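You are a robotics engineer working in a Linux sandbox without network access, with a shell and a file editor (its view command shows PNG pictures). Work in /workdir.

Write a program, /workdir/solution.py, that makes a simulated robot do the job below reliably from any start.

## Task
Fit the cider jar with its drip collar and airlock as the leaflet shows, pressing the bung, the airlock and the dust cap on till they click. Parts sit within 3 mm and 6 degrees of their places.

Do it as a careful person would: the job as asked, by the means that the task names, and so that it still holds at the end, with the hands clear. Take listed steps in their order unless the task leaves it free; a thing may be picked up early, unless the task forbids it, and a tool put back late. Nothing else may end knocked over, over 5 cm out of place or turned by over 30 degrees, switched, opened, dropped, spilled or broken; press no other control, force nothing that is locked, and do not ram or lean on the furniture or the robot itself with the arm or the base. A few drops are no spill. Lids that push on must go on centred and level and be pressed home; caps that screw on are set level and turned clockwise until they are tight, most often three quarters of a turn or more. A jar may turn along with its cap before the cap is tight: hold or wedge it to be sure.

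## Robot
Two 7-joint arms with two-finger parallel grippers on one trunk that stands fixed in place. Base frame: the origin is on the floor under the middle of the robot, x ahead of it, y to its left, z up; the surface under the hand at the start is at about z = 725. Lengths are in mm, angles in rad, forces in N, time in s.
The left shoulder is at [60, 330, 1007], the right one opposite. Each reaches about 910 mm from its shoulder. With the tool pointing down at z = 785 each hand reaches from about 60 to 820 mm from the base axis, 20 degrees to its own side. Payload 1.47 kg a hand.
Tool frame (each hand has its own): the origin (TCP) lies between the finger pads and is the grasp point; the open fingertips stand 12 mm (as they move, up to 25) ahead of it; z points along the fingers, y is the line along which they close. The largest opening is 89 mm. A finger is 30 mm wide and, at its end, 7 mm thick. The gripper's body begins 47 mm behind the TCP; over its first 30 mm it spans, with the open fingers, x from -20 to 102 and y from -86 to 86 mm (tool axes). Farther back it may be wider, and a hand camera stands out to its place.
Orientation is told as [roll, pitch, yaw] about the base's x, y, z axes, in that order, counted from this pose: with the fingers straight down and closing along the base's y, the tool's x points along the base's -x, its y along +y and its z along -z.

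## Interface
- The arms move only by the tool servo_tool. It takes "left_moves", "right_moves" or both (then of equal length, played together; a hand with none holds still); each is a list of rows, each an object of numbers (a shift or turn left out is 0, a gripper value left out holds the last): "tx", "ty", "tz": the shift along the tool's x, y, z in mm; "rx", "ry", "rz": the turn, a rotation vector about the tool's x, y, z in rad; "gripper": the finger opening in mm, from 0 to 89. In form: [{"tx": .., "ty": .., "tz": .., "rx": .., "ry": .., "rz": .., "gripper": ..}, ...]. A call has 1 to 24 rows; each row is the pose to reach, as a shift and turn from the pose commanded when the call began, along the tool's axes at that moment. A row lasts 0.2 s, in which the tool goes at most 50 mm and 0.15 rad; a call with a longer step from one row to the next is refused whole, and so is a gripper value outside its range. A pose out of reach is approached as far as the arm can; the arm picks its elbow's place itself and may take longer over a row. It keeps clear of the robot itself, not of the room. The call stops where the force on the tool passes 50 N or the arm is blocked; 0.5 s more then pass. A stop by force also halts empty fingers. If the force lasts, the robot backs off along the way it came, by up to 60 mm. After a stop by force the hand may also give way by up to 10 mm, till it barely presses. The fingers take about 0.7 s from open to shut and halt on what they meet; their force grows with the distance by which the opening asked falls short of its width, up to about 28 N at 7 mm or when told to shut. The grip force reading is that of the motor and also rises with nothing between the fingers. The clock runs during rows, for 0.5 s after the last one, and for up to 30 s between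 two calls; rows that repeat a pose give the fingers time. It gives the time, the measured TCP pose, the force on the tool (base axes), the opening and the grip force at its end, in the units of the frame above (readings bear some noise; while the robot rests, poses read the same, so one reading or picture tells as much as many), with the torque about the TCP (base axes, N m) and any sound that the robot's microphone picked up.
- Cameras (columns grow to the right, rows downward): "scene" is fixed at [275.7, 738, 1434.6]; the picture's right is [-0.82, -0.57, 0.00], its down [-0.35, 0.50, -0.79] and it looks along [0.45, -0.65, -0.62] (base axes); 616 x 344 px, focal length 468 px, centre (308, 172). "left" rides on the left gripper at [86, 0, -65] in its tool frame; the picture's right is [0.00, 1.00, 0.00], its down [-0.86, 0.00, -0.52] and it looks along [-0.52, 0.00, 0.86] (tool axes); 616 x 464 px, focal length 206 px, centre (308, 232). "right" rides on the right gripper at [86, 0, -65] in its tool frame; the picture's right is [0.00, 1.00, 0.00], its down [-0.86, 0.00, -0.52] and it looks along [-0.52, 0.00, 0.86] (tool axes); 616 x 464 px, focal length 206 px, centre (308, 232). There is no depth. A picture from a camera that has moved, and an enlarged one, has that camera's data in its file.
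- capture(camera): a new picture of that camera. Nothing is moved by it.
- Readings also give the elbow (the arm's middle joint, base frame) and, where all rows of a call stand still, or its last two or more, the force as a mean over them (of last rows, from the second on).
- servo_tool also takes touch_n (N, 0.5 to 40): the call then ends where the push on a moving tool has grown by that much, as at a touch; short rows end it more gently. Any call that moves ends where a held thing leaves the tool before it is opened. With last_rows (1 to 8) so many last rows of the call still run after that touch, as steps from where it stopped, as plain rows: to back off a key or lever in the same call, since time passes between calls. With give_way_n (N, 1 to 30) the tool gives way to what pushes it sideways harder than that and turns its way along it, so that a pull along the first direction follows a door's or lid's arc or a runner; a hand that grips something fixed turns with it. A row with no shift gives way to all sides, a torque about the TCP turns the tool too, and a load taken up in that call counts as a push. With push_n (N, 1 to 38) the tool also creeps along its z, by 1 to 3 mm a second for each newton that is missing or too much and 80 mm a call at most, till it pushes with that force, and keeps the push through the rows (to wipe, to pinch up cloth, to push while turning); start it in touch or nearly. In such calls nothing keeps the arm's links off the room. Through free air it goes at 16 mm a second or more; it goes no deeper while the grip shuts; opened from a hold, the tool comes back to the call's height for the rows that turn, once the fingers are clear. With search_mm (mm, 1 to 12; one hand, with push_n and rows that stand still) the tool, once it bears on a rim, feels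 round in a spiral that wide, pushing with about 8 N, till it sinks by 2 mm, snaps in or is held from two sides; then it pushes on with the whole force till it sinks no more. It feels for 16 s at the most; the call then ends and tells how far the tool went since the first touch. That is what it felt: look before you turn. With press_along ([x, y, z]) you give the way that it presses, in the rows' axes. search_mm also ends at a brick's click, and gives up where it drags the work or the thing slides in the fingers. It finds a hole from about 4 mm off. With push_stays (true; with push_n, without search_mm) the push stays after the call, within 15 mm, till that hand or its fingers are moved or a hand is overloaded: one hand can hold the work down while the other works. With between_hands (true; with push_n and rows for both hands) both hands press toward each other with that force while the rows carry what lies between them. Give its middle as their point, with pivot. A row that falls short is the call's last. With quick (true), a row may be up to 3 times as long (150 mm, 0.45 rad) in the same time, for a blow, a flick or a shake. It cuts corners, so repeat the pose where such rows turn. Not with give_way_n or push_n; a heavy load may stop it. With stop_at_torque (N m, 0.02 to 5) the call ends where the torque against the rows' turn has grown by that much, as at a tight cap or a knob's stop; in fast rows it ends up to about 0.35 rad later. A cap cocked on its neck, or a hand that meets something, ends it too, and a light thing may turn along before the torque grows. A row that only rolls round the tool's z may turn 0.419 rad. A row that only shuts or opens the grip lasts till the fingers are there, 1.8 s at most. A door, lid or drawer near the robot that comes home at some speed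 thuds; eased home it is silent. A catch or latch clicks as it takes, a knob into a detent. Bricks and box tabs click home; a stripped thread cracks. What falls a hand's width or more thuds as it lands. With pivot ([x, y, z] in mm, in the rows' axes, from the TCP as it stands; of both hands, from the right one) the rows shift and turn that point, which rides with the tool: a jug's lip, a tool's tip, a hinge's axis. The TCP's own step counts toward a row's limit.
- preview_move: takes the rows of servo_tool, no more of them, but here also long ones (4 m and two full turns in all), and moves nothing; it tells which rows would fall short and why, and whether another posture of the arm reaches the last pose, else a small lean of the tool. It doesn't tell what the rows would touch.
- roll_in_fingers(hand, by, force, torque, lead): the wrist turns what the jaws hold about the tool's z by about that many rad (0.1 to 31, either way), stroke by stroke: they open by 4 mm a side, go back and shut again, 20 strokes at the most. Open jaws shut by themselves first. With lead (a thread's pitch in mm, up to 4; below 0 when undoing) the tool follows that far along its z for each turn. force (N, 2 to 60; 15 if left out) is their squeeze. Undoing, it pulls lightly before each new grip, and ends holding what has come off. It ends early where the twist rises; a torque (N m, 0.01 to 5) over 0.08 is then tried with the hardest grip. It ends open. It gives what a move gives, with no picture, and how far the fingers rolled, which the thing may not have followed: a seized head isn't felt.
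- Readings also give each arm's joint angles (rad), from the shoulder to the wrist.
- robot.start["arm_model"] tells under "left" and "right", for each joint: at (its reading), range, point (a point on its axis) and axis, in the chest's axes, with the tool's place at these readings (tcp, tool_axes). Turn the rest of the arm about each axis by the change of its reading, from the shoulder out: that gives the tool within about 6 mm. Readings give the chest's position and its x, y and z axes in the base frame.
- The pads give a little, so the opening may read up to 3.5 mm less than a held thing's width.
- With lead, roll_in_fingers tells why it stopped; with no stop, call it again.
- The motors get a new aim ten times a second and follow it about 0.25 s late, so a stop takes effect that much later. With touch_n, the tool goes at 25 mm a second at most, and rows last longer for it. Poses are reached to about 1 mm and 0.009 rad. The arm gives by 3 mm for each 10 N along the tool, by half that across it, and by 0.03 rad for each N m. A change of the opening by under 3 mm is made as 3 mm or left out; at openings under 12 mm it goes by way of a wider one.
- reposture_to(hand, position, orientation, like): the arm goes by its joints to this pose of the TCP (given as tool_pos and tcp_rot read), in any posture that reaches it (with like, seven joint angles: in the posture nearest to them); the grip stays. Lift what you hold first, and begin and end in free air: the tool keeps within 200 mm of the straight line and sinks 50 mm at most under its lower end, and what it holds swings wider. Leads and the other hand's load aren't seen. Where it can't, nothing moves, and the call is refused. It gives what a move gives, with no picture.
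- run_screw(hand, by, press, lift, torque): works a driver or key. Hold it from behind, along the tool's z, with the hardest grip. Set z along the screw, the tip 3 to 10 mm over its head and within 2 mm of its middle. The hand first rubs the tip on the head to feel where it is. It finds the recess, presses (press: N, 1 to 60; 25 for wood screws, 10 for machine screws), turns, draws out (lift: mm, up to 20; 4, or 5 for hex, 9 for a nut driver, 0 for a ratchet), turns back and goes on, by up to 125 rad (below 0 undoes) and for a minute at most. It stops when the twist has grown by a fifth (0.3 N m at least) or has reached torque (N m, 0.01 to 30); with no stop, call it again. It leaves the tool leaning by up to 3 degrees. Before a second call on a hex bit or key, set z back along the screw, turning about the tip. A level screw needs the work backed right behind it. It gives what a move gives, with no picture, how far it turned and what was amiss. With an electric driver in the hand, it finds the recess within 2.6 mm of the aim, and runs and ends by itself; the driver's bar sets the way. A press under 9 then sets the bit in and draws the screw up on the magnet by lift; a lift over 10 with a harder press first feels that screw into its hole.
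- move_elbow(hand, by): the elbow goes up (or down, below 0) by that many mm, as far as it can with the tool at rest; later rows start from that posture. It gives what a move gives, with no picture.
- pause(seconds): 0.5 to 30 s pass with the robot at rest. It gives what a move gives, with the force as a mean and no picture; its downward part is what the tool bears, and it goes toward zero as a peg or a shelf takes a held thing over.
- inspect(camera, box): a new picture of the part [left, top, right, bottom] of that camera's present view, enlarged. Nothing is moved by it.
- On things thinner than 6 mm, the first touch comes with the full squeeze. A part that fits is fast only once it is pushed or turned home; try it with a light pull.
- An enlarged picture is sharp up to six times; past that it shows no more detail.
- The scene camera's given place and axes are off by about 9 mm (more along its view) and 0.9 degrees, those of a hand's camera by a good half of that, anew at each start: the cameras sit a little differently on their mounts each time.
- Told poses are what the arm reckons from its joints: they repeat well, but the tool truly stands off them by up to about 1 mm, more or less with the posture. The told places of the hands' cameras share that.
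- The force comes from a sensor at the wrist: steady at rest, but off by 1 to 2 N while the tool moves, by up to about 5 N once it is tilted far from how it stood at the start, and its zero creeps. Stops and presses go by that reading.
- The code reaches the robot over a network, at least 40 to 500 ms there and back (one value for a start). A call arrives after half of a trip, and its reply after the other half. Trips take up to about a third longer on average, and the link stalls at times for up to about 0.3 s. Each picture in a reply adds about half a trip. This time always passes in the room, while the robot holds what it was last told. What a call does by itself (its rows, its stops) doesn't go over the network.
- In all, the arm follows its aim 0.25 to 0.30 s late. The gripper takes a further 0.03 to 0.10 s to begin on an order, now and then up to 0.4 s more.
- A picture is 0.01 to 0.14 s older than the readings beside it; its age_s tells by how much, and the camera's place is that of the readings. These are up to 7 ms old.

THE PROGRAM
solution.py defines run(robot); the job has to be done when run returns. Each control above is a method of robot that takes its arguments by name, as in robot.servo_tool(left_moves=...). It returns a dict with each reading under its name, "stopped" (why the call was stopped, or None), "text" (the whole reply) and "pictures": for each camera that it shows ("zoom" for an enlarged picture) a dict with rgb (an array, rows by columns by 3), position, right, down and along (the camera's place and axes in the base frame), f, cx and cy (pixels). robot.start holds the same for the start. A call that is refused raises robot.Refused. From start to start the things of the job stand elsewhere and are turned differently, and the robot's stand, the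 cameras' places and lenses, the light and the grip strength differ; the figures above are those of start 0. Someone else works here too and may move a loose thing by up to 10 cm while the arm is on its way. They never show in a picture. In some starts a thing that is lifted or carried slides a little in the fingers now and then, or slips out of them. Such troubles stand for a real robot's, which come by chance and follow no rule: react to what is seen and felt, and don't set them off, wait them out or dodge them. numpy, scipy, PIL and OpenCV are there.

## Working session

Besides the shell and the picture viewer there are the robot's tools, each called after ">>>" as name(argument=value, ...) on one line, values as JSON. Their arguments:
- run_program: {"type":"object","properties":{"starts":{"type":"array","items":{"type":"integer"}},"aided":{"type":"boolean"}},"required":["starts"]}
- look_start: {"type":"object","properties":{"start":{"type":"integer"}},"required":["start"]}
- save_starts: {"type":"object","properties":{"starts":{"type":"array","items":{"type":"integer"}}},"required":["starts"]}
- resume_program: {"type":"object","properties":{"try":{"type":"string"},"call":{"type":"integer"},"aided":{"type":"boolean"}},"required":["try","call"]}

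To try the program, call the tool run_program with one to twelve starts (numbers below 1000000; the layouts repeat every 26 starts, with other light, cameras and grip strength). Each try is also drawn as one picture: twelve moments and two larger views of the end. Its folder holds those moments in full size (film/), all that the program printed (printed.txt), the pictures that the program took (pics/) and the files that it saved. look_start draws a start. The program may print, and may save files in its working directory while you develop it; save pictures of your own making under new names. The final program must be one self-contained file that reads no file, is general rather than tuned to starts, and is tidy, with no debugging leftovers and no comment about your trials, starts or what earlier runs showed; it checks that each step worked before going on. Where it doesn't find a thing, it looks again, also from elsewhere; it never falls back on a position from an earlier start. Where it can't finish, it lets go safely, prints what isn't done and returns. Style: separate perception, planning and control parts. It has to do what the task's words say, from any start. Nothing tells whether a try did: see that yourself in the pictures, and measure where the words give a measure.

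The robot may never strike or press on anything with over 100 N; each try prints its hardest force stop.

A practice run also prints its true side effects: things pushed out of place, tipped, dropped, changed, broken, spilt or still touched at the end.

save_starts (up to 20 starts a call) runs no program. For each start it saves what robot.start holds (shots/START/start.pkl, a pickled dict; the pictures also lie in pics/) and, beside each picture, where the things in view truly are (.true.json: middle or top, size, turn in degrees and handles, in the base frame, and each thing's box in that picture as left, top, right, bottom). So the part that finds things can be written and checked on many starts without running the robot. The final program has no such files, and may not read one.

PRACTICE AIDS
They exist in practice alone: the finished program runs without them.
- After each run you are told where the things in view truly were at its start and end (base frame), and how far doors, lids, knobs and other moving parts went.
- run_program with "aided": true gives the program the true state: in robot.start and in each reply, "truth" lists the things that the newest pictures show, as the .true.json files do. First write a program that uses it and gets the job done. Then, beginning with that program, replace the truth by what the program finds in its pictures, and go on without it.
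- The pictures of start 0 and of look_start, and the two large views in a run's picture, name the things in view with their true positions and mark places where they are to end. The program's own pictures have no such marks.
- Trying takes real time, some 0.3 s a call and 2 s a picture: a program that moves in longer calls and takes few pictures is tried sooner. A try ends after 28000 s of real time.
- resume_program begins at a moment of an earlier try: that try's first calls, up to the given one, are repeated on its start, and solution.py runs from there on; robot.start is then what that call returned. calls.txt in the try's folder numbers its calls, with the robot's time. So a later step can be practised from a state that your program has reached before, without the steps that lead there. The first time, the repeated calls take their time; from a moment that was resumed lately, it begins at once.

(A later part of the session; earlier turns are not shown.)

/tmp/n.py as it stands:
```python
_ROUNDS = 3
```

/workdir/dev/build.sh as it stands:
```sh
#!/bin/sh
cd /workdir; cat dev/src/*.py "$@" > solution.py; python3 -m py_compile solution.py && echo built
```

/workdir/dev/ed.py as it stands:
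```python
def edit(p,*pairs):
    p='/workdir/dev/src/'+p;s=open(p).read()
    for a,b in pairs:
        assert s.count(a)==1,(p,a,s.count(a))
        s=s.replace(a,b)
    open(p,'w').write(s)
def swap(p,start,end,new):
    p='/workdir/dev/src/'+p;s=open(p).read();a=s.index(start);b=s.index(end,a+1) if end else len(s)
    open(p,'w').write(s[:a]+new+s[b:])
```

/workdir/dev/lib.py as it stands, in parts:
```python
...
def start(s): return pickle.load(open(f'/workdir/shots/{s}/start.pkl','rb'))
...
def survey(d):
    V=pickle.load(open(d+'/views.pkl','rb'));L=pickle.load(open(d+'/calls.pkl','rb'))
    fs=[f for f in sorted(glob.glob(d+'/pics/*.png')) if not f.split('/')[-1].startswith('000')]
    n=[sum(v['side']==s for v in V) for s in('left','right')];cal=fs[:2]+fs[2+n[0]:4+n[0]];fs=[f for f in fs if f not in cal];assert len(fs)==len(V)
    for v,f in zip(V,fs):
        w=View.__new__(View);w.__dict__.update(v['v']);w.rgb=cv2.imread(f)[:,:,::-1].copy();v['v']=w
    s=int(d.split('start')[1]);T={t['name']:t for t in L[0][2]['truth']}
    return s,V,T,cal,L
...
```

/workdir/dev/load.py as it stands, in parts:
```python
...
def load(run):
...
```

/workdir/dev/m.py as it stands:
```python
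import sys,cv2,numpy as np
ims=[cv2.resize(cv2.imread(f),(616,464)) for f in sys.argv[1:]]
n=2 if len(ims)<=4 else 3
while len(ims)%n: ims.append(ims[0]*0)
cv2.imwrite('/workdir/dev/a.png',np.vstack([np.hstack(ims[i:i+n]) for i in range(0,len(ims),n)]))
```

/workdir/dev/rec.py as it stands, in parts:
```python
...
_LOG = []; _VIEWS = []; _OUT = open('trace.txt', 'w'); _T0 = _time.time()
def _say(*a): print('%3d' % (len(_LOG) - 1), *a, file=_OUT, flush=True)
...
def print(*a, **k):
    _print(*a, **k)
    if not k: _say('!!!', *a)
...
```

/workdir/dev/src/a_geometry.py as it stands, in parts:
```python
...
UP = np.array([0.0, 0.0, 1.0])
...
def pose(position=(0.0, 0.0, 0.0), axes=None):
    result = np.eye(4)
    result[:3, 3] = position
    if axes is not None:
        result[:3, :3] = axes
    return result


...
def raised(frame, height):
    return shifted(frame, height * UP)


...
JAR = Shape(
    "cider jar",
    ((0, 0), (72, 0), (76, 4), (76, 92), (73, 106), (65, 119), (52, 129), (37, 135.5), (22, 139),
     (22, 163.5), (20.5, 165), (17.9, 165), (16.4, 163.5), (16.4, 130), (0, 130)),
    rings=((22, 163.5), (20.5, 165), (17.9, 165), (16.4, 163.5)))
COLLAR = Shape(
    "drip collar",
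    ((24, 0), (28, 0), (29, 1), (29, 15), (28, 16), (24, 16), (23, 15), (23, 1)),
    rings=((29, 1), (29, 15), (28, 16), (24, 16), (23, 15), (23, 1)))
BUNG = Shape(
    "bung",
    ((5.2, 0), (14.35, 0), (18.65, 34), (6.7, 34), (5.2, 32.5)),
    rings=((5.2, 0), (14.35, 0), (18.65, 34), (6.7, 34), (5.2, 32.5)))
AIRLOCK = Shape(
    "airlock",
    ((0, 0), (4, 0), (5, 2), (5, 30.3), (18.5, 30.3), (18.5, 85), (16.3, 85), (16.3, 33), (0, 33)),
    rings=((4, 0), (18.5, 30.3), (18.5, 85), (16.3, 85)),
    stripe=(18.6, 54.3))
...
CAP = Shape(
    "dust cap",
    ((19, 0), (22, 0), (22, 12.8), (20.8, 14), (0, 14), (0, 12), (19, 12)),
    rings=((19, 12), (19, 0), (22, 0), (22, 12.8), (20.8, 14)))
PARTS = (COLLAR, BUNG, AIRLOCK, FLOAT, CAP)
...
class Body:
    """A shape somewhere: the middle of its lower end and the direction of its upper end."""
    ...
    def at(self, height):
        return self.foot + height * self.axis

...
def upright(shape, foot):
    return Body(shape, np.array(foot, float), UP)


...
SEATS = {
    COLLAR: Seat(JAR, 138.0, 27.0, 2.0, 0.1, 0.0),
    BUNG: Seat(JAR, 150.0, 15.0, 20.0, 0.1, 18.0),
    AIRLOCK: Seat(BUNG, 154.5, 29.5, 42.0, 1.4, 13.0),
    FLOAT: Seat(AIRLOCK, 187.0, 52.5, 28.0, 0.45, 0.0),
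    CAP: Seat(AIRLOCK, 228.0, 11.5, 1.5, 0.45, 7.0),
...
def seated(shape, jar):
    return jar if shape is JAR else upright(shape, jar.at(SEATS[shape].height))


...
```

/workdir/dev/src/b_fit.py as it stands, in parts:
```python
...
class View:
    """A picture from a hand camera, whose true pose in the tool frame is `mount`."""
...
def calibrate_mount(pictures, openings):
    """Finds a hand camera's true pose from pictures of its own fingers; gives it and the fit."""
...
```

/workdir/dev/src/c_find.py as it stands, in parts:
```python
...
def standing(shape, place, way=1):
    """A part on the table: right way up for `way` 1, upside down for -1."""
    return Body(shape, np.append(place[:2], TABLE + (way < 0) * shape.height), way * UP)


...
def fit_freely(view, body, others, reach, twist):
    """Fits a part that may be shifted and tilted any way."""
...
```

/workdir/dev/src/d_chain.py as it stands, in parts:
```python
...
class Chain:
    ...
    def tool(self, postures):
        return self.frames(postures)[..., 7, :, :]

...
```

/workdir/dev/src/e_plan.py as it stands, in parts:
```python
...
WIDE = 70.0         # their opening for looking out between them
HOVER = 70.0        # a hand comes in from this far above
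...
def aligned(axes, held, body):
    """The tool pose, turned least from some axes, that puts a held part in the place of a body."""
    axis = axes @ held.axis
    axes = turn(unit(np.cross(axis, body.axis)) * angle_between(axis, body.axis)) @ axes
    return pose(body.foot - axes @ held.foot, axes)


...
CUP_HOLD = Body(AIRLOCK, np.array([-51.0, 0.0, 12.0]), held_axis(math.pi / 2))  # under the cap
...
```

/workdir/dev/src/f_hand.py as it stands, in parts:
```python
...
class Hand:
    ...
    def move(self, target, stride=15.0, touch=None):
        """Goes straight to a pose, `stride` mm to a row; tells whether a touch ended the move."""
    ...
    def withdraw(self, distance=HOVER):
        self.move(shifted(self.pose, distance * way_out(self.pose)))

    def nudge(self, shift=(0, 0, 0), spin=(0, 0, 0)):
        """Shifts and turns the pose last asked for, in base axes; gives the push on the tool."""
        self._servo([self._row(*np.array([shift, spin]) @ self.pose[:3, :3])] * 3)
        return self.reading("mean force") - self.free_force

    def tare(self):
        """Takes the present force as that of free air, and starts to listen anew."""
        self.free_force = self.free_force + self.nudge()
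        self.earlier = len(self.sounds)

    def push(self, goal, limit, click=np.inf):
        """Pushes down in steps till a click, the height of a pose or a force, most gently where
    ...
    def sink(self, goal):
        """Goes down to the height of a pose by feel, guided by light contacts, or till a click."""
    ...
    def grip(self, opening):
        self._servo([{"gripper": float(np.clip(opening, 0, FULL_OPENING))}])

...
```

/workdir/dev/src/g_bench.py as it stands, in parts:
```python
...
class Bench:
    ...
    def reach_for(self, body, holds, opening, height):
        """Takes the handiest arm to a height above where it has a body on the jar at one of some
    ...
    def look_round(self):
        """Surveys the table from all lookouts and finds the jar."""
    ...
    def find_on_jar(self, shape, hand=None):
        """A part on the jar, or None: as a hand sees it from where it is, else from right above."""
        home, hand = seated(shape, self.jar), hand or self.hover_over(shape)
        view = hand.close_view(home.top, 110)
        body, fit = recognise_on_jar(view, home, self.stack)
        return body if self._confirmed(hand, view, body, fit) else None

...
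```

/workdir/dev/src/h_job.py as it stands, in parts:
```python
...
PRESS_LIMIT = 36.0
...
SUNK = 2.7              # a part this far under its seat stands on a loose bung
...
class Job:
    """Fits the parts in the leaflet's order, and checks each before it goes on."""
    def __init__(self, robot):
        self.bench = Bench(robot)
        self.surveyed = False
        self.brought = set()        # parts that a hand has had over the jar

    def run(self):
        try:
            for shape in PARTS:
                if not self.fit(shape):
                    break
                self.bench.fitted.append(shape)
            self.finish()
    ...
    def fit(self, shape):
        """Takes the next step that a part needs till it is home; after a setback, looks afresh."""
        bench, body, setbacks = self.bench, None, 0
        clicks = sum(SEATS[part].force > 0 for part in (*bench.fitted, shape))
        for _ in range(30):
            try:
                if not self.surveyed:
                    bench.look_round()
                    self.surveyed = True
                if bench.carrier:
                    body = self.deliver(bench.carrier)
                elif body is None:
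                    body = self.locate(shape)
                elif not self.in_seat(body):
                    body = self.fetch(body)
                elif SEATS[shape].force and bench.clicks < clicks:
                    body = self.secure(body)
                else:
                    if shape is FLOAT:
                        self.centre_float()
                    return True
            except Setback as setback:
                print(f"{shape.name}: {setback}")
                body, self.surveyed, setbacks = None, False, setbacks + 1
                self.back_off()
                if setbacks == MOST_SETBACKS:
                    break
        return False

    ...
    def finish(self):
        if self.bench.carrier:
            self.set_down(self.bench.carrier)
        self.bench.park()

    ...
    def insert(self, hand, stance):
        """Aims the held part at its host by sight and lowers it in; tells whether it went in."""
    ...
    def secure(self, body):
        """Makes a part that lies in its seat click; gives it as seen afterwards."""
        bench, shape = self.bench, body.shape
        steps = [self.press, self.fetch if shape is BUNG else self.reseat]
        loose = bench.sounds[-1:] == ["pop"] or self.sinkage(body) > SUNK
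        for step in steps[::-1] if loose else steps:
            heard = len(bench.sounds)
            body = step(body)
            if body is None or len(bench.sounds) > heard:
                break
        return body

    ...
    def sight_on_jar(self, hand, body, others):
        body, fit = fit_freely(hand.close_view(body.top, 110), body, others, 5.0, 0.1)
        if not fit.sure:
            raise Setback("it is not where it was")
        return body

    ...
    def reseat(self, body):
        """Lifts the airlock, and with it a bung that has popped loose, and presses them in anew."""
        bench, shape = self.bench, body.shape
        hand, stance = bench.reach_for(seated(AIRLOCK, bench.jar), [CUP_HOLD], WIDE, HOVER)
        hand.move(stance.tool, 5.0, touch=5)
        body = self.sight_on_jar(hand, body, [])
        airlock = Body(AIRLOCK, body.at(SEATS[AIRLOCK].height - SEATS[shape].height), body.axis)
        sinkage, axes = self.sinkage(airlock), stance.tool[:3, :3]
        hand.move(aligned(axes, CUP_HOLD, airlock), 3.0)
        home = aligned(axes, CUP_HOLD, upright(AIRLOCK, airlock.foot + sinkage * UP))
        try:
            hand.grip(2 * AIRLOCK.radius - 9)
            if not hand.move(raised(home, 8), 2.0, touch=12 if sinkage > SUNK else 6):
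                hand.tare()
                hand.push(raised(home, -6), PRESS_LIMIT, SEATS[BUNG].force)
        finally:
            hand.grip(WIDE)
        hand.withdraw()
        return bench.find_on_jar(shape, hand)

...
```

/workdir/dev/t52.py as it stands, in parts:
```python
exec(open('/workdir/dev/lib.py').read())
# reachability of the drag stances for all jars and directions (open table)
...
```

```bash
cd /workdir; cat > dev/t53.py <<'EOF'
exec(open('/workdir/dev/lib.py').read())
d=sys.argv[1]
ids=[int(l.split()[0]) for l in open(d+'/calls.txt') if l.split()[-1] in('inspect','capture')]
fs=sorted(f for f in glob.glob(d+'/pics/*.png') if not f.split('/')[-1].startswith('000'))
def pic(i):
    f=fs[ids.index(i)];p={k:np.array(v) if isinstance(v,list) else v for k,v in json.load(open(f[:-3]+'json')).items()};p['rgb']=cv2.imread(f)[:,:,::-1].copy();return p
mL=calibrate_mount([pic(i) for i in ids[:2]],[25,70.4])[0];mR=calibrate_mount([pic(i) for i in ids[2:4]],[25,70.4])[0]
jar=standing(JAR,np.array([529.5,352.5,0]))
ims=[]
for i,sh,op in [(112,BUNG,51),(131,BUNG,37),(135,BUNG,37),(149,AIRLOCK,51),(167,AIRLOCK,25),(179,AIRLOCK,39),(199,AIRLOCK,44),(209,CAP,58),(216,CAP,70),(238,CAP,70)]:
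    for m in (mL,mR):
        v=View(pic(i),m,op);b,fit=fit_freely(v,seated(sh,jar),[seated(s,jar) for s in (JAR,)+PARTS[:PARTS.index(sh)]],5.0,0.1)
        print(i,sh.name,b.centre,b.axis,'%.2f'%fit.support,end=' | ')
    print()
    cv2.imwrite('/tmp/p%d.png'%i,pic(i)['rgb'][:,:,::-1])
EOF
OMP_NUM_THREADS=1 python3 dev/t53.py runs/056_start1053; python3 dev/m.py /tmp/p112.png /tmp/p131.png /tmp/p149.png /tmp/p179.png /tmp/p209.png /tmp/p238.png
```

```text
112 bung [530.62 352.85 893.55] [-0.01  0.    1.  ] 0.84 | 112 bung [530.33 352.68 894.55] [0.06 0.01 1.  ] 0.38 | 
131 bung [529.68 352.11 892.38] [-0. -0.  1.] 0.46 | 131 bung [533.21 350.51 887.73] [0.   0.08 1.  ] 0.34 | 
135 bung [529.29 352.71 894.28] [ 0.   -0.04  1.  ] 0.52 | 135 bung [532.94 350.13 897.17] [-0.03  0.07  1.  ] 0.58 | 
149 airlock [529.54 352.1  922.37] [ 0.01 -0.    1.  ] 0.84 | 149 airlock [524.62 352.53 919.24] [-0.07 -0.    1.  ] 0.57 | 
167 airlock [529.8  352.7  922.12] [ 0. -0.  1.] 0.79 | 167 airlock [523.35 352.27 925.94] [-0.04  0.01  1.  ] 0.48 | 
179 airlock [530.   352.99 922.32] [-0.  0.  1.] 0.83 | 179 airlock [526.78 352.3  919.87] [0.07 0.01 1.  ] 0.58 | 
199 airlock [534.18 350.63 917.12] [-0.02  0.05  1.  ] 0.57 | 199 airlock [526.8  353.68 921.34] [-0.02 -0.03  1.  ] 0.48 | 
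209 dust cap [530.12 352.71 961.83] [-0.01  0.    1.  ] 0.78 | 209 dust cap [523.34 353.56 965.24] [ 0.06 -0.07  1.  ] 0.32 | 
216 dust cap [534.52 356.74 965.06] [-0.01 -0.05  1.  ] 0.47 | 216 dust cap [528.97 350.23 961.02] [0.   0.01 1.  ] 0.80 | 
238 dust cap [533.18 352.96 966.87] [-0.01 -0.    1.  ] 0.82 | 238 dust cap [528.58 350.14 955.92] [0.   0.01 1.  ] 0.85 | 
```

View /workdir/dev/a.png

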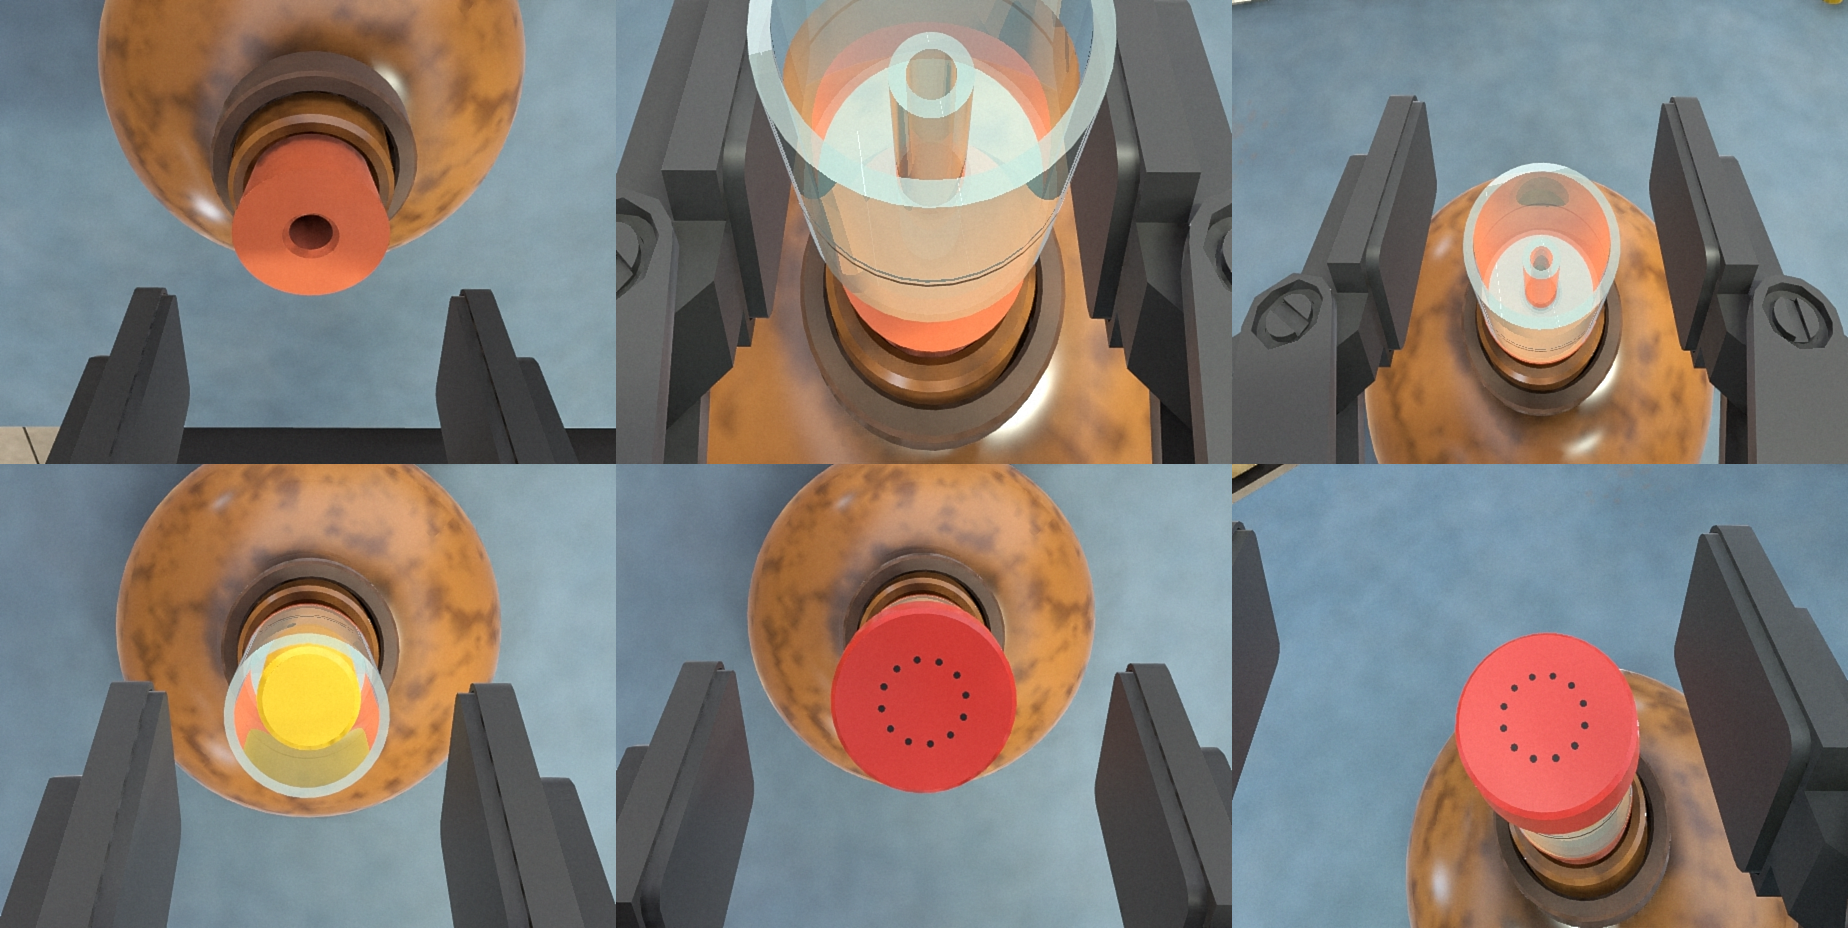

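```bash
cd /workdir; cat > solution.py <<'EOF'
def show(r):
    print(r.get('text')); print({t['name']: (t['centre'], t.get('tilt')) for t in r.get('truth', [])})
def run(robot):
    show(robot.start)
    show(robot.pause(seconds=0.5))
    r = robot.capture(camera='right'); print({t['name']: (t['centre'], t.get('tilt')) for t in r.get('truth', [])})
EOF
```

```text
(no output)
```

>>> resume_program(try="056_start1053", call=234, aided=true)

```text
start 1053: the program ran to its end; ended at 376 s after 2 calls; force stops 0; side effects: cj cap is still touched; picture: runs/058_start1053/film.png
truly, at the start (base frame, mm): cider jar middle [529.0, 352.0, 807.0], turned 45.0 degrees; drip collar middle [705.0, 281.0, 733.0], turned -113.0 degrees; float middle [761.0, 29.0, 745.0], turned -105.0 degrees; bung middle [620.0, 166.0, 742.0], turned -69.0 degrees; airlock middle [679.0, 130.0, 743.0], turned -90.0 degrees; dust cap middle [524.0, -317.0, 732.0], turned -77.0 degrees; airlock holder middle [690.0, -90.0, 739.0], turned -90.0 degrees
truly, at the end (base frame, mm): cider jar middle [529.0, 352.0, 807.0], turned 45.0 degrees; drip collar middle [530.0, 352.0, 871.0], turned -100.0 degrees; bung middle [529.0, 352.0, 888.0], turned -47.0 degrees; airlock middle [529.0, 352.0, 918.0], turned 167.0 degrees; dust cap middle [529.0, 352.0, 956.0], turned -20.0 degrees
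time_s: 373.7
left_tool_pos: [299.7, 340.2, 1110.0]
left_tcp_rot: [0.0, 0.201, -3.138]
left_contact_force: [0.3, -0.1, -0.2]
left_mean force: [0.26, -0.15, -0.14]
left_wrist_torque: [0.02, 0.04, 0.0]
left_gripper_width: 58.1
left_grip_force: 0.1
left_joint angles: [-0.038, -0.976, -0.005, 2.414, 0.002, 1.501, -0.038]
left_elbow: [-152.8, 321.9, 1215.1]
right_tool_pos: [516.6, 336.6, 984.3]
right_tcp_rot: [-0.638, 1.229, -2.77]
right_contact_force: [1.5, 1.0, 11.7]
right_mean force: [1.78, 1.1, 11.44]
right_wrist_torque: [-0.38, 0.3, 0.12]
right_gripper_width: 0.0
right_grip_force: 22.2
right_joint angles: [0.915, 0.843, -0.003, 1.501, -0.255, -0.513, 0.4]
right_elbow: [215.1, -128.9, 1163.0]
right joints allow a turn about the tool's z of: [5.934, -6.283]
chest position: [-0.1, -0.1, 1007.0]
chest axes: [[1.0, 0.0, 0.0002], [0.0, 1.0, 0.0001], [-0.0002, -0.0001, 1.0]]
heard: snap, pop
{'cider jar': ([529.0, 352.0, 807.0], 0), 'drip collar': ([530.0, 352.0, 871.0], 0), 'float': ([530.0, 352.0, 929.0], 0), 'bung': ([529.0, 352.0, 889.0], 0), 'airlock': ([529.0, 352.0, 918.0], 0), 'dust cap': ([529.0, 352.0, 957.0], 0)}
time_s: 375.1
left_tool_pos: [299.7, 340.2, 1110.0]
left_tcp_rot: [0.0, 0.201, -3.138]
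left_contact_force: [0.2, -0.2, -0.1]
left_mean force: [0.25, -0.17, -0.14]
left_wrist_torque: [0.03, 0.02, 0.01]
left_gripper_width: 58.1
left_grip_force: 0.0
left_joint angles: [-0.038, -0.976, -0.005, 2.414, 0.002, 1.501, -0.038]
left_elbow: [-152.8, 321.9, 1215.1]
right_tool_pos: [516.6, 336.6, 984.0]
right_tcp_rot: [-0.637, 1.229, -2.768]
right_contact_force: [1.6, 1.0, 11.4]
right_mean force: [1.65, 1.08, 11.41]
right_wrist_torque: [-0.36, 0.28, 0.13]
right_gripper_width: 0.0
right_grip_force: 22.4
right_joint angles: [0.915, 0.843, -0.005, 1.501, -0.255, -0.513, 0.4]
right_elbow: [215.1, -128.9, 1163.0]
chest position: [-0.1, -0.1, 1007.0]
chest axes: [[1.0, 0.0, 0.0002], [0.0, 1.0, 0.0001], [-0.0002, -0.0001, 1.0]]
{'cider jar': ([529.0, 352.0, 807.0], 0), 'drip collar': ([530.0, 352.0, 871.0], 0), 'float': ([530.0, 352.0, 929.0], 0), 'bung': ([529.0, 352.0, 888.0], 0), 'airlock': ([529.0, 352.0, 918.0], 0), 'dust cap': ([529.0, 352.0, 956.0], 0)}
{'cider jar': ([529.0, 352.0, 807.0], 0), 'drip collar': ([530.0, 352.0, 871.0], 0), 'float': ([530.0, 352.0, 929.0], 0), 'bung': ([529.0, 352.0, 888.0], 0), 'airlock': ([529.0, 352.0, 918.0], 0), 'dust cap': ([529.0, 352.0, 956.0], 0)}
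```

```bash
cd /workdir; cat > solution.py <<'EOF'
def run(robot):
    r = robot.start
    print([l for l in r['text'].split('\n') if any(k in l for k in ('heard', 'stop', 'mean force', 'tool_pos', 'time_s'))], r.get('heard')); print({t['name']: (t['centre'], t.get('tilt')) for t in r.get('truth', [])})
EOF
```

```text
(no output)
```

>>> resume_program(try="056_start1053", call=235, aided=true)

```text
start 1053: the program ran to its end; ended at 375 s after 0 calls; force stops 0; side effects: none; picture: runs/059_start1053/film.png
truly, at the start (base frame, mm): cider jar middle [529.0, 352.0, 807.0], turned 45.0 degrees; drip collar middle [705.0, 281.0, 733.0], turned -113.0 degrees; float middle [761.0, 29.0, 745.0], turned -105.0 degrees; bung middle [620.0, 166.0, 742.0], turned -69.0 degrees; airlock middle [679.0, 130.0, 743.0], turned -90.0 degrees; dust cap middle [524.0, -317.0, 732.0], turned -77.0 degrees; airlock holder middle [690.0, -90.0, 739.0], turned -90.0 degrees
truly, at the end (base frame, mm): cider jar middle [529.0, 352.0, 807.0], turned 45.0 degrees; drip collar middle [530.0, 352.0, 871.0], turned -100.0 degrees; float middle [530.0, 352.0, 929.0], turned -82.0 degrees; bung middle [529.0, 352.0, 889.0], turned -47.0 degrees; airlock middle [529.0, 352.0, 918.0], turned 167.0 degrees; dust cap middle [529.0, 352.0, 956.0], turned -20.0 degrees
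['time_s: 375.2', 'left_tool_pos: [299.9, 340.3, 1109.9]', 'left_mean force: [0.25, -0.16, -0.14]', 'right_tool_pos: [516.5, 336.5, 986.6]', 'right_mean force: [1.83, 0.73, 3.86]', 'heard: snap'] snap
{'cider jar': ([529.0, 352.0, 807.0], 0), 'drip collar': ([530.0, 352.0, 871.0], 0), 'float': ([530.0, 352.0, 929.0], 0), 'bung': ([529.0, 352.0, 889.0], 0), 'airlock': ([529.0, 352.0, 918.0], 0), 'dust cap': ([529.0, 352.0, 956.0], 0)}
```

>>> resume_program(try="056_start1053", call=146, aided=true)

```text
start 1053: the program ran to its end; ended at 230 s after 0 calls; force stops 0; side effects: cj lock is still touched; picture: runs/060_start1053/film.png
truly, at the start (base frame, mm): cider jar middle [529.0, 352.0, 807.0], turned 45.0 degrees; drip collar middle [705.0, 281.0, 733.0], turned -113.0 degrees; float middle [761.0, 29.0, 745.0], turned -105.0 degrees; bung middle [620.0, 166.0, 742.0], turned -69.0 degrees; airlock middle [679.0, 130.0, 743.0], turned -90.0 degrees; dust cap middle [524.0, -317.0, 732.0], turned -77.0 degrees; airlock holder middle [690.0, -90.0, 739.0], turned -90.0 degrees
truly, at the end (base frame, mm): cider jar middle [529.0, 352.0, 807.0], turned 45.0 degrees; drip collar middle [530.0, 352.0, 871.0], turned -100.0 degrees; float middle [761.0, 29.0, 745.0], turned -105.0 degrees; bung middle [529.0, 352.0, 892.0], turned -47.0 degrees; airlock middle [530.0, 352.0, 922.0], turned 168.0 degrees; dust cap middle [524.0, -317.0, 732.0], turned -77.0 degrees; leaflet middle [943.0, 400.0, 858.0], turned -90.0 degrees
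['time_s: 229.5', 'left_tool_pos: [524.7, 353.1, 942.8]', 'left_mean force: [-1.1, 0.34, 16.85]', 'right_tool_pos: [300.4, -340.3, 1110.1]', 'right_mean force: [0.07, -0.3, 0.33]', 'heard: snap'] snap
{'cider jar': ([529.0, 352.0, 807.0], 0), 'drip collar': ([530.0, 352.0, 871.0], 0), 'float': ([761.0, 29.0, 745.0], 0), 'bung': ([529.0, 352.0, 892.0], 0), 'airlock': ([530.0, 352.0, 922.0], 0), 'dust cap': ([524.0, -317.0, 732.0], 0), 'leaflet': ([943.0, 400.0, 858.0], 0)}
```

>>> resume_program(try="056_start1053", call=109, aided=true)

```text
start 1053: the program ran to its end; ended at 172 s after 0 calls; force stops 0; side effects: cj bung is still touched; picture: runs/061_start1053/film.png
truly, at the start (base frame, mm): cider jar middle [529.0, 352.0, 807.0], turned 45.0 degrees; drip collar middle [705.0, 281.0, 733.0], turned -113.0 degrees; float middle [761.0, 29.0, 745.0], turned -105.0 degrees; bung middle [620.0, 166.0, 742.0], turned -69.0 degrees; airlock middle [679.0, 130.0, 743.0], turned -90.0 degrees; dust cap middle [524.0, -317.0, 732.0], turned -77.0 degrees; airlock holder middle [690.0, -90.0, 739.0], turned -90.0 degrees
truly, at the end (base frame, mm): cider jar middle [529.0, 352.0, 807.0], turned 45.0 degrees; drip collar middle [530.0, 352.0, 871.0], turned -100.0 degrees; float middle [761.0, 29.0, 745.0], turned -105.0 degrees; bung middle [529.0, 352.0, 892.0], turned -47.0 degrees; airlock middle [679.0, 130.0, 743.0], turned -90.0 degrees; dust cap middle [524.0, -317.0, 732.0], turned -77.0 degrees; leaflet middle [943.0, 400.0, 858.0], turned -90.0 degrees
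['time_s: 172.1', 'left_tool_pos: [528.6, 353.0, 919.1]', 'left_mean force: [0.49, 0.81, 20.45]', 'right_tool_pos: [300.3, -340.4, 1110.1]', 'right_mean force: [-0.07, -0.42, 0.51]', 'heard: snap'] snap
{'cider jar': ([529.0, 352.0, 807.0], 0), 'drip collar': ([530.0, 352.0, 871.0], 0), 'float': ([761.0, 29.0, 745.0], 0), 'bung': ([529.0, 352.0, 892.0], 0), 'airlock': ([679.0, 130.0, 743.0], 90), 'dust cap': ([524.0, -317.0, 732.0], 0), 'leaflet': ([943.0, 400.0, 858.0], 0)}
```

```bash
cd /workdir; cat > dev/s_pull.py <<'EOF'


# scenario: pull on the finished stack, step by step
def _tr():
    for _, _, r in _LOG[::-1]:
        T = {t['name']: t for t in r.get('truth', [])}
        if 'bung' in T: return [T[k]['centre'][2] for k in ('bung', 'airlock', 'dust cap') if k in T]
def _run(robot):
    for side in ('left', 'right'): robot.start['pictures'][side] = robot.capture(camera=side)['pictures'][side]
    job = Job(robot); bench = job.bench; n = 4
    bench.fitted += PARTS[:n]; bench.look_round()
    body = bench.find_on_jar(CAP); shape = CAP; _say('sinkage', job.sinkage(body))
    hand, stance = bench.reach_for(seated(AIRLOCK, bench.jar), [CUP_HOLD], WIDE, HOVER)
    hand.move(stance.tool, 5.0, touch=5)
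    body = job.sight_on_jar(hand, body, [])
    airlock = Body(AIRLOCK, body.at(SEATS[AIRLOCK].height - SEATS[shape].height), body.axis)
    sinkage, axes = job.sinkage(airlock), stance.tool[:3, :3]; _say('sinkage', sinkage)
    hand.move(aligned(axes, CUP_HOLD, airlock), 3.0)
    home = aligned(axes, CUP_HOLD, upright(AIRLOCK, airlock.foot + sinkage * UP))
    hand.tare()
    hand.grip(2 * AIRLOCK.radius - 9)
    for k in range(30):
        F = hand.nudge(1.5 * UP); _say('   truth', _tr())
        if F[2] < -16 or hand.pose[2, 3] > home[2, 3] + 8: break
    hand.tare()
    hand.push(raised(home, -6), PRESS_LIMIT, SEATS[BUNG].force); _say('   truth', _tr())
    hand.grip(WIDE); hand.withdraw(); bench.find_on_jar(shape, hand)
EOF
dev/build.sh dev/rec.py dev/s_pull.py
```

```text
built
```

>>> resume_program(try="056_start1053", call=241, aided=true)

```text
start 1053: the program ran to its end; ended at 562 s after 112 calls; force stops 0; side effects: none; picture: runs/062_start1053/film.png
truly, at the start (base frame, mm): cider jar middle [529.0, 352.0, 807.0], turned 45.0 degrees; drip collar middle [705.0, 281.0, 733.0], turned -113.0 degrees; float middle [761.0, 29.0, 745.0], turned -105.0 degrees; bung middle [620.0, 166.0, 742.0], turned -69.0 degrees; airlock middle [679.0, 130.0, 743.0], turned -90.0 degrees; dust cap middle [524.0, -317.0, 732.0], turned -77.0 degrees; airlock holder middle [690.0, -90.0, 739.0], turned -90.0 degrees
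truly, at the end (base frame, mm): cider jar middle [529.0, 352.0, 807.0], turned 45.0 degrees; drip collar middle [530.0, 352.0, 871.0], turned -100.0 degrees; float middle [530.0, 352.0, 932.0], turned -82.0 degrees; bung middle [529.0, 352.0, 892.0], turned -47.0 degrees; airlock middle [529.0, 352.0, 922.0], turned 168.0 degrees; dust cap middle [529.0, 352.0, 960.0], turned -20.0 degrees; leaflet middle [943.0, 400.0, 858.0], turned -90.0 degrees
```

```bash
cd /workdir; cut -c1-150 runs/062*/trace.txt | sed -n '/recognise_jar/,$p'; cat > dev/t54.py <<'EOF'
import glob,re,numpy as np,collections
E=collections.defaultdict(list)
for f in sorted(glob.glob('/workdir/runs/0[345]*/trace.txt')):
    tr=open(f).read().split('\n')
    for l in tr:
        m=re.match(r' *(\d+) +(recognise_on_jar|fit_freely) (bung|airlock|dust cap) \[(.*?)\] \[(.*?)\] sup (\S+) n (\d+) ev (\S+).*ERR \[(.*?)\]',l)
        if m and float(m.group(6))>0.6:
            e=np.array(m.group(9).split(),float);z=float(m.group(4).split()[2])
            if z>860 and np.abs(e).max()<8: E[m.group(2),m.group(3)].append(e[2])
for k,v in E.items(): v=np.array(v);print(k,len(v),'mean %.2f sd %.2f'%(v.mean(),v.std()),np.sort(v)[[0,1,2,-3,-2,-1]] if len(v)>5 else v)
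EOF
python3 dev/t54.py; grep -l "pop" runs/0[345]*/trace.txt | wc -l;  ls runs/0[345]*/trace.txt | wc -l; grep -E "<< .*pop" runs/0[345]*/trace.txt
```

```text
 40     recognise_jar cider jar [528.9 351.8 807.5] [0. 0. 1.] sup 0.54 n 361 ev 31  ERR [-0.1 -0.2  0.5] 1.8s
 44     recognise_jar cider jar [ 669.34 -106.57  807.5 ] [0. 0. 1.] sup 0.07 n 336 ev -129  ERR [ 140.34 -458.57    0.5 ] 1.8s
 49     recognise_jar cider jar [835.17 218.63 807.5 ] [0. 0. 1.] sup 0.11 n 290 ev -98  ERR [ 306.17 -133.37    0.5 ] 1.2s
 52     recognise_jar cider jar [594.91 703.96 807.5 ] [0. 0. 1.] sup 0.11 n 370 ev -124  ERR [ 65.91 351.96   0.5 ] 1.8s
 52 find_on_jar dust cap t=467 real 144
 53       grip left 70.0 -> 69.4 0.0
 55     recognise_on_jar dust cap [529.81 353.14 957.08] [0. 0. 1.] sup 0.81 n 174 ev 62  ERR [0.81 1.14 1.08] 0.3s
 55 sinkage 2.9224226721064497
 58       grip right 70.0 -> 70.0 0.0
 70     fit_freely dust cap [529.15 351.44 955.68] [-0. -0.  1.] sup 0.88 n 155 ev 67  ERR [ 0.15 -0.56 -0.32] 0.2s
 70 sinkage 4.3209678023062
 72       nudge [0. 0. 0.]  at [522.13 341.07 925.98] F [1.92 1.02 4.25]
 73       grip right 28.0 -> 36.7 22.7
 74       nudge [0.  0.  1.5]  at [522.23 341.17 925.58] F [-2.11 -1.36 -3.1 ]
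 74    truth [889.0, 918.0, 956.0]
 75       nudge [0.  0.  1.5]  at [522.23 341.17 925.58] F [-2.29 -1.05 -6.01]
 75    truth [889.0, 918.0, 956.0]
 76       nudge [0.  0.  1.5]  at [522.23 341.17 925.58] F [ -0.03   1.64 -10.35]
 76    truth [889.0, 918.0, 956.0]
 77     << pop 
 77       nudge [0.  0.  1.5]  at [522.63 341.47 930.08] F [-0.6  -0.34 -1.24]
 77    truth [893.0, 923.0, 961.0]
 78       nudge [0.  0.  1.5]  at [522.73 341.27 933.08] F [ 0.09  0.18 -0.56]
 78    truth [896.0, 926.0, 964.0]
 79       nudge [0.  0.  1.5]  at [522.73 341.27 934.88] F [ 0.19 -0.16 -0.52]
 79    truth [898.0, 928.0, 966.0]
 80       nudge [0.  0.  1.5]  at [522.63 341.27 936.68] F [ 0.22 -0.16 -0.67]
 80    truth [900.0, 930.0, 968.0]
 81       nudge [0.  0.  1.5]  at [522.93 341.27 937.48] F [ 0.16 -0.21 -0.8 ]
 81    truth [901.0, 930.0, 969.0]
 82       nudge [0.  0.  1.5]  at [522.83 341.37 939.18] F [-0.03 -0.23 -0.8 ]
 82    truth [902.0, 932.0, 970.0]
 83       nudge [0. 0. 0.]  at [522.83 341.37 939.18] F [-0.08 -0.22 -0.78]
 84       nudge [-0.13 -0.19 -1.5 ] [ 3.  -1.   3.2] at [522.93 341.37 937.97] F [-0.15  0.34  0.14]
 85       nudge [-0.16 -0.11 -1.5 ] [-1.1 -3.5 -0.9] at [522.84 341.37 936.48] F [0.07 0.29 0.01]
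 86       nudge [-0.11 -0.12 -1.5 ] [-2.4  3.5  1.4] at [522.53 341.07 934.68] F [ 0.09  0.15 -0.06]
 87       nudge [-0.11 -0.15 -1.5 ] [ 1.9 -1.8 -0.2] at [522.43 341.07 933.28] F [ 0.1   0.18 -0.04]
 88       nudge [-0.11 -0.15 -1.5 ] [ 1.3 -1.2 -0. ] at [522.33 340.67 932.08] F [ 0.45  0.42 -0.18]
 89       nudge [-0.03 -0.09 -1.5 ] [ 1.9 -1.2 -0.1] at [522.33 340.77 930.48] F [ 0.37  0.28 -0.1 ]
 90       nudge [-0.05 -0.12 -1.5 ] [ 1.9 -1.2 -0. ] at [522.43 340.57 930.08] F [1.51 1.39 1.  ]
 91       nudge [ 0.2   0.12 -1.5 ] [-2.3  0.4 -1.4] at [522.24 340.87 929.98] F [0.44 0.24 3.76]
 92       nudge [-0.03 -0.13 -1.5 ] [-3.6  0.5  2.2] at [522.33 340.67 929.98] F [0.52 0.53 5.41]
 93       nudge [-0.01 -0.07 -1.5 ] [1.9 1.4 1.4] at [522.33 340.87 929.98] F [ 0.08 -0.88  6.5 ]
 94       nudge [-0.11 -0.38 -1.5 ] [1.8 0.8 1.5] at [522.34 340.37 929.57] F [0.02 0.17 8.31]
 95       nudge [-0.12 -0.15 -1.5 ] [-1.1 -4.9 -0.5] at [522.14 340.37 929.57] F [ 0.76 -0.27  9.21]
 96       nudge [ 0.04 -0.24 -1.5 ] [-0.5 -6.5  0.8] at [522.14 340.37 929.57] F [ 0.94  1.08 10.49]
 97       nudge [ 0.08  0.05 -1.5 ] [-1.7 -5.8  1. ] at [522.44 340.47 929.58] F [ 0.27  0.42 11.73]
 98       nudge [-0.07 -0.09 -1.5 ] [-1.7 -2.3 -0.6] at [522.33 340.47 929.57] F [ 0.4   0.4  12.92]
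 99       nudge [-0.04 -0.1  -1.5 ] [-1.1 -3.5 -0.8] at [522.43 340.47 929.58] F [ 0.52  0.39 13.75]
100       nudge [-0.01 -0.1  -1.5 ] [ 3.1 -1.9 -1.2] at [522.33 340.67 929.58] F [-0.05  0.18 15.32]
101       nudge [-0.14 -0.15 -1.5 ] [ 3.1 -1.   1.2] at [522.44 340.57 929.48] F [-0.22 -0.73 16.35]
102       nudge [-0.18 -0.35 -1.5 ] [-2.3 -2.4 -0.5] at [522.24 340.37 929.37] F [ 0.72  0.1  17.91]
103       nudge [ 0.03 -0.16 -1.5 ] [-2.3 -5.  -0.3] at [522.13 340.57 929.48] F [ 0.72  1.14 19.18]
104       nudge [ 0.11  0.18 -0.6 ] [ 0.7 -2.8  0.7] at [522.23 340.47 929.48] F [ 0.97  1.54 19.26]
105       nudge [ 0.16  0.26 -0.6 ] [ 0.7 -2.8  0.8] at [522.63 340.87 929.48] F [ 0.12 -0.81 20.19]
106       nudge [-0.02 -0.25 -0.6 ] [ 0.7  1.8 -0.8] at [522.53 340.77 929.48] F [ 0.58  0.09 20.12]
107       nudge [ 0.08 -0.05 -0.6 ] [ 0.7 -0.4 -1.7] at [522.43 340.47 929.38] F [ 0.73  0.79 20.87]
108       nudge [ 0.11  0.1  -0.6 ] [-0.5 -2.  -1.1] at [522.43 340.47 929.38] F [ 0.75  0.77 20.84]
109     << snap 
109       nudge [ 0.11  0.1  -0.6 ] [-0.5 -2.  -1.1] at [522.34 341.07 928.58] F [-0.38 -1.02 21.51]
109    truth [892.0, 922.0, 960.0]
110       grip right 70.0 -> 69.7 0.1
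111 find_on_jar dust cap right t=561 real 336
112     recognise_on_jar dust cap [529.12 351.31 958.87] [-0. -0.  1.] sup 0.92 n 175 ev 83  ERR [ 0.12 -0.69 -1.13] 0.3s
('recognise_on_jar', 'bung') 72 mean 0.74 sd 0.66 [-0.79 -0.77 -0.63  1.78  1.79  1.93]
('recognise_on_jar', 'airlock') 73 mean -0.37 sd 0.99 [-3.45 -3.2  -2.98  1.17  1.38  1.43]
('fit_freely', 'airlock') 18 mean -0.11 sd 0.89 [-1.42 -1.35 -1.25  0.71  0.84  1.19]
('recognise_on_jar', 'dust cap') 90 mean -0.47 sd 0.92 [-3.68 -3.35 -2.99  0.79  0.84  1.24]
('fit_freely', 'dust cap') 46 mean -0.45 sd 1.09 [-3.47 -3.29 -2.89  0.92  1.03  1.04]
('fit_freely', 'bung') 11 mean 0.60 sd 0.69 [-0.49 -0.15  0.1   1.13  1.48  2.03]
4
66
runs/036_start10/trace.txt:176     << pop 
runs/036_start10/trace.txt:337     << pop 
runs/036_start7/trace.txt:201     << pop 
runs/036_start7/trace.txt:443     << pop 
runs/036_start7/trace.txt:557     << pop 
runs/037_start66/trace.txt:150     << pop 
runs/037_start66/trace.txt:281     << pop stopped in row 4 (right hand): the force on the tool changed
runs/037_start71/trace.txt:168     << pop 
```

```bash
cd /workdir; cat > /tmp/e1.py <<'EOF'
import sys; sys.path.insert(0,'/workdir/dev')
from ed import *
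edit('h_job.py',
('''        self.brought = set()        # parts that a hand has had over the jar
''','''        self.brought = set()        # parts that a hand has had over the jar
        self.bedded = 0             # so many of the sounds came before the bung last went in

    @property
    def jolted(self):
        """Whether the bung may have popped loose; it then sinks, and may catch again too deep."""
        return "pop" in self.bench.sounds[self.bedded:]
'''),
('elif SEATS[shape].force and bench.clicks < clicks:','elif SEATS[shape].force and (bench.clicks < clicks or self.jolted):'),
('''        hand.tare()
        hand.sink(raised(end, -3 * (shape is COLLAR)))''','''        hand.tare()
        if shape is BUNG:
            self.bedded = len(self.bench.sounds)
        hand.sink(raised(end, -3 * (shape is COLLAR)))'''),
('''loose = bench.sounds[-1:] == ["pop"] or self.sinkage(body) > SUNK''','''loose = self.jolted or self.sinkage(body) > SUNK'''),
('''            if not hand.move(raised(home, 8), 2.0, touch=12 if sinkage > SUNK else 6):
                hand.tare()
''','''            hand.move(raised(home, 11), 2.0, touch=20 if self.jolted or sinkage > SUNK else 6)
            self.bedded = len(bench.sounds)
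            if hand.pose[2, 3] > home[2, 3] + 5:
                hand.tare()
'''))
EOF
python3 /tmp/e1.py; cat > dev/s_res.py <<'EOF'


# scenario: resume with some parts already fitted
def _run(robot):
    for side in ('left', 'right'): robot.start['pictures'][side] = robot.capture(camera=side)['pictures'][side]
    job = Job(robot); b = job.bench; n = _NFIT
    b.fitted += PARTS[:n]; b.sounds += ['snap'] * sum(SEATS[p].force > 0 for p in PARTS[:n]) + globals().get('_MORE', [])
    if '_MORE' in globals(): job.brought.add(PARTS[n])
    for shape in PARTS[n:]:
        if not job.fit(shape): break
        b.fitted.append(shape)
    job.finish(); _say(b.sounds, [s.name for s in b.fitted])
EOF
printf "_NFIT = 4\n_MORE = ['snap', 'pop', 'snap']\n" > /tmp/n.py; dev/build.sh dev/rec.py dev/s_res.py /tmp/n.py
```

```text
built
```

>>> resume_program(try="056_start1053", call=241, aided=true)

```text
start 1053: the program ran to its end; ended at 608 s after 140 calls; force stops 0; side effects: none; picture: runs/063_start1053/film.png
truly, at the start (base frame, mm): cider jar middle [529.0, 352.0, 807.0], turned 45.0 degrees; drip collar middle [705.0, 281.0, 733.0], turned -113.0 degrees; float middle [761.0, 29.0, 745.0], turned -105.0 degrees; bung middle [620.0, 166.0, 742.0], turned -69.0 degrees; airlock middle [679.0, 130.0, 743.0], turned -90.0 degrees; dust cap middle [524.0, -317.0, 732.0], turned -77.0 degrees; airlock holder middle [690.0, -90.0, 739.0], turned -90.0 degrees
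truly, at the end (base frame, mm): cider jar middle [529.0, 351.0, 807.0], turned 45.0 degrees; drip collar middle [529.0, 351.0, 871.0], turned -100.0 degrees; float middle [530.0, 351.0, 929.0], turned -82.0 degrees; bung middle [529.0, 351.0, 889.0], turned -47.0 degrees; airlock middle [529.0, 351.0, 918.0], turned 167.0 degrees; dust cap middle [529.0, 351.0, 956.0], turned -20.0 degrees
dust cap: stopped in row 3 (right hand): the arm was blocked; the commanded pose is now the measured one
```

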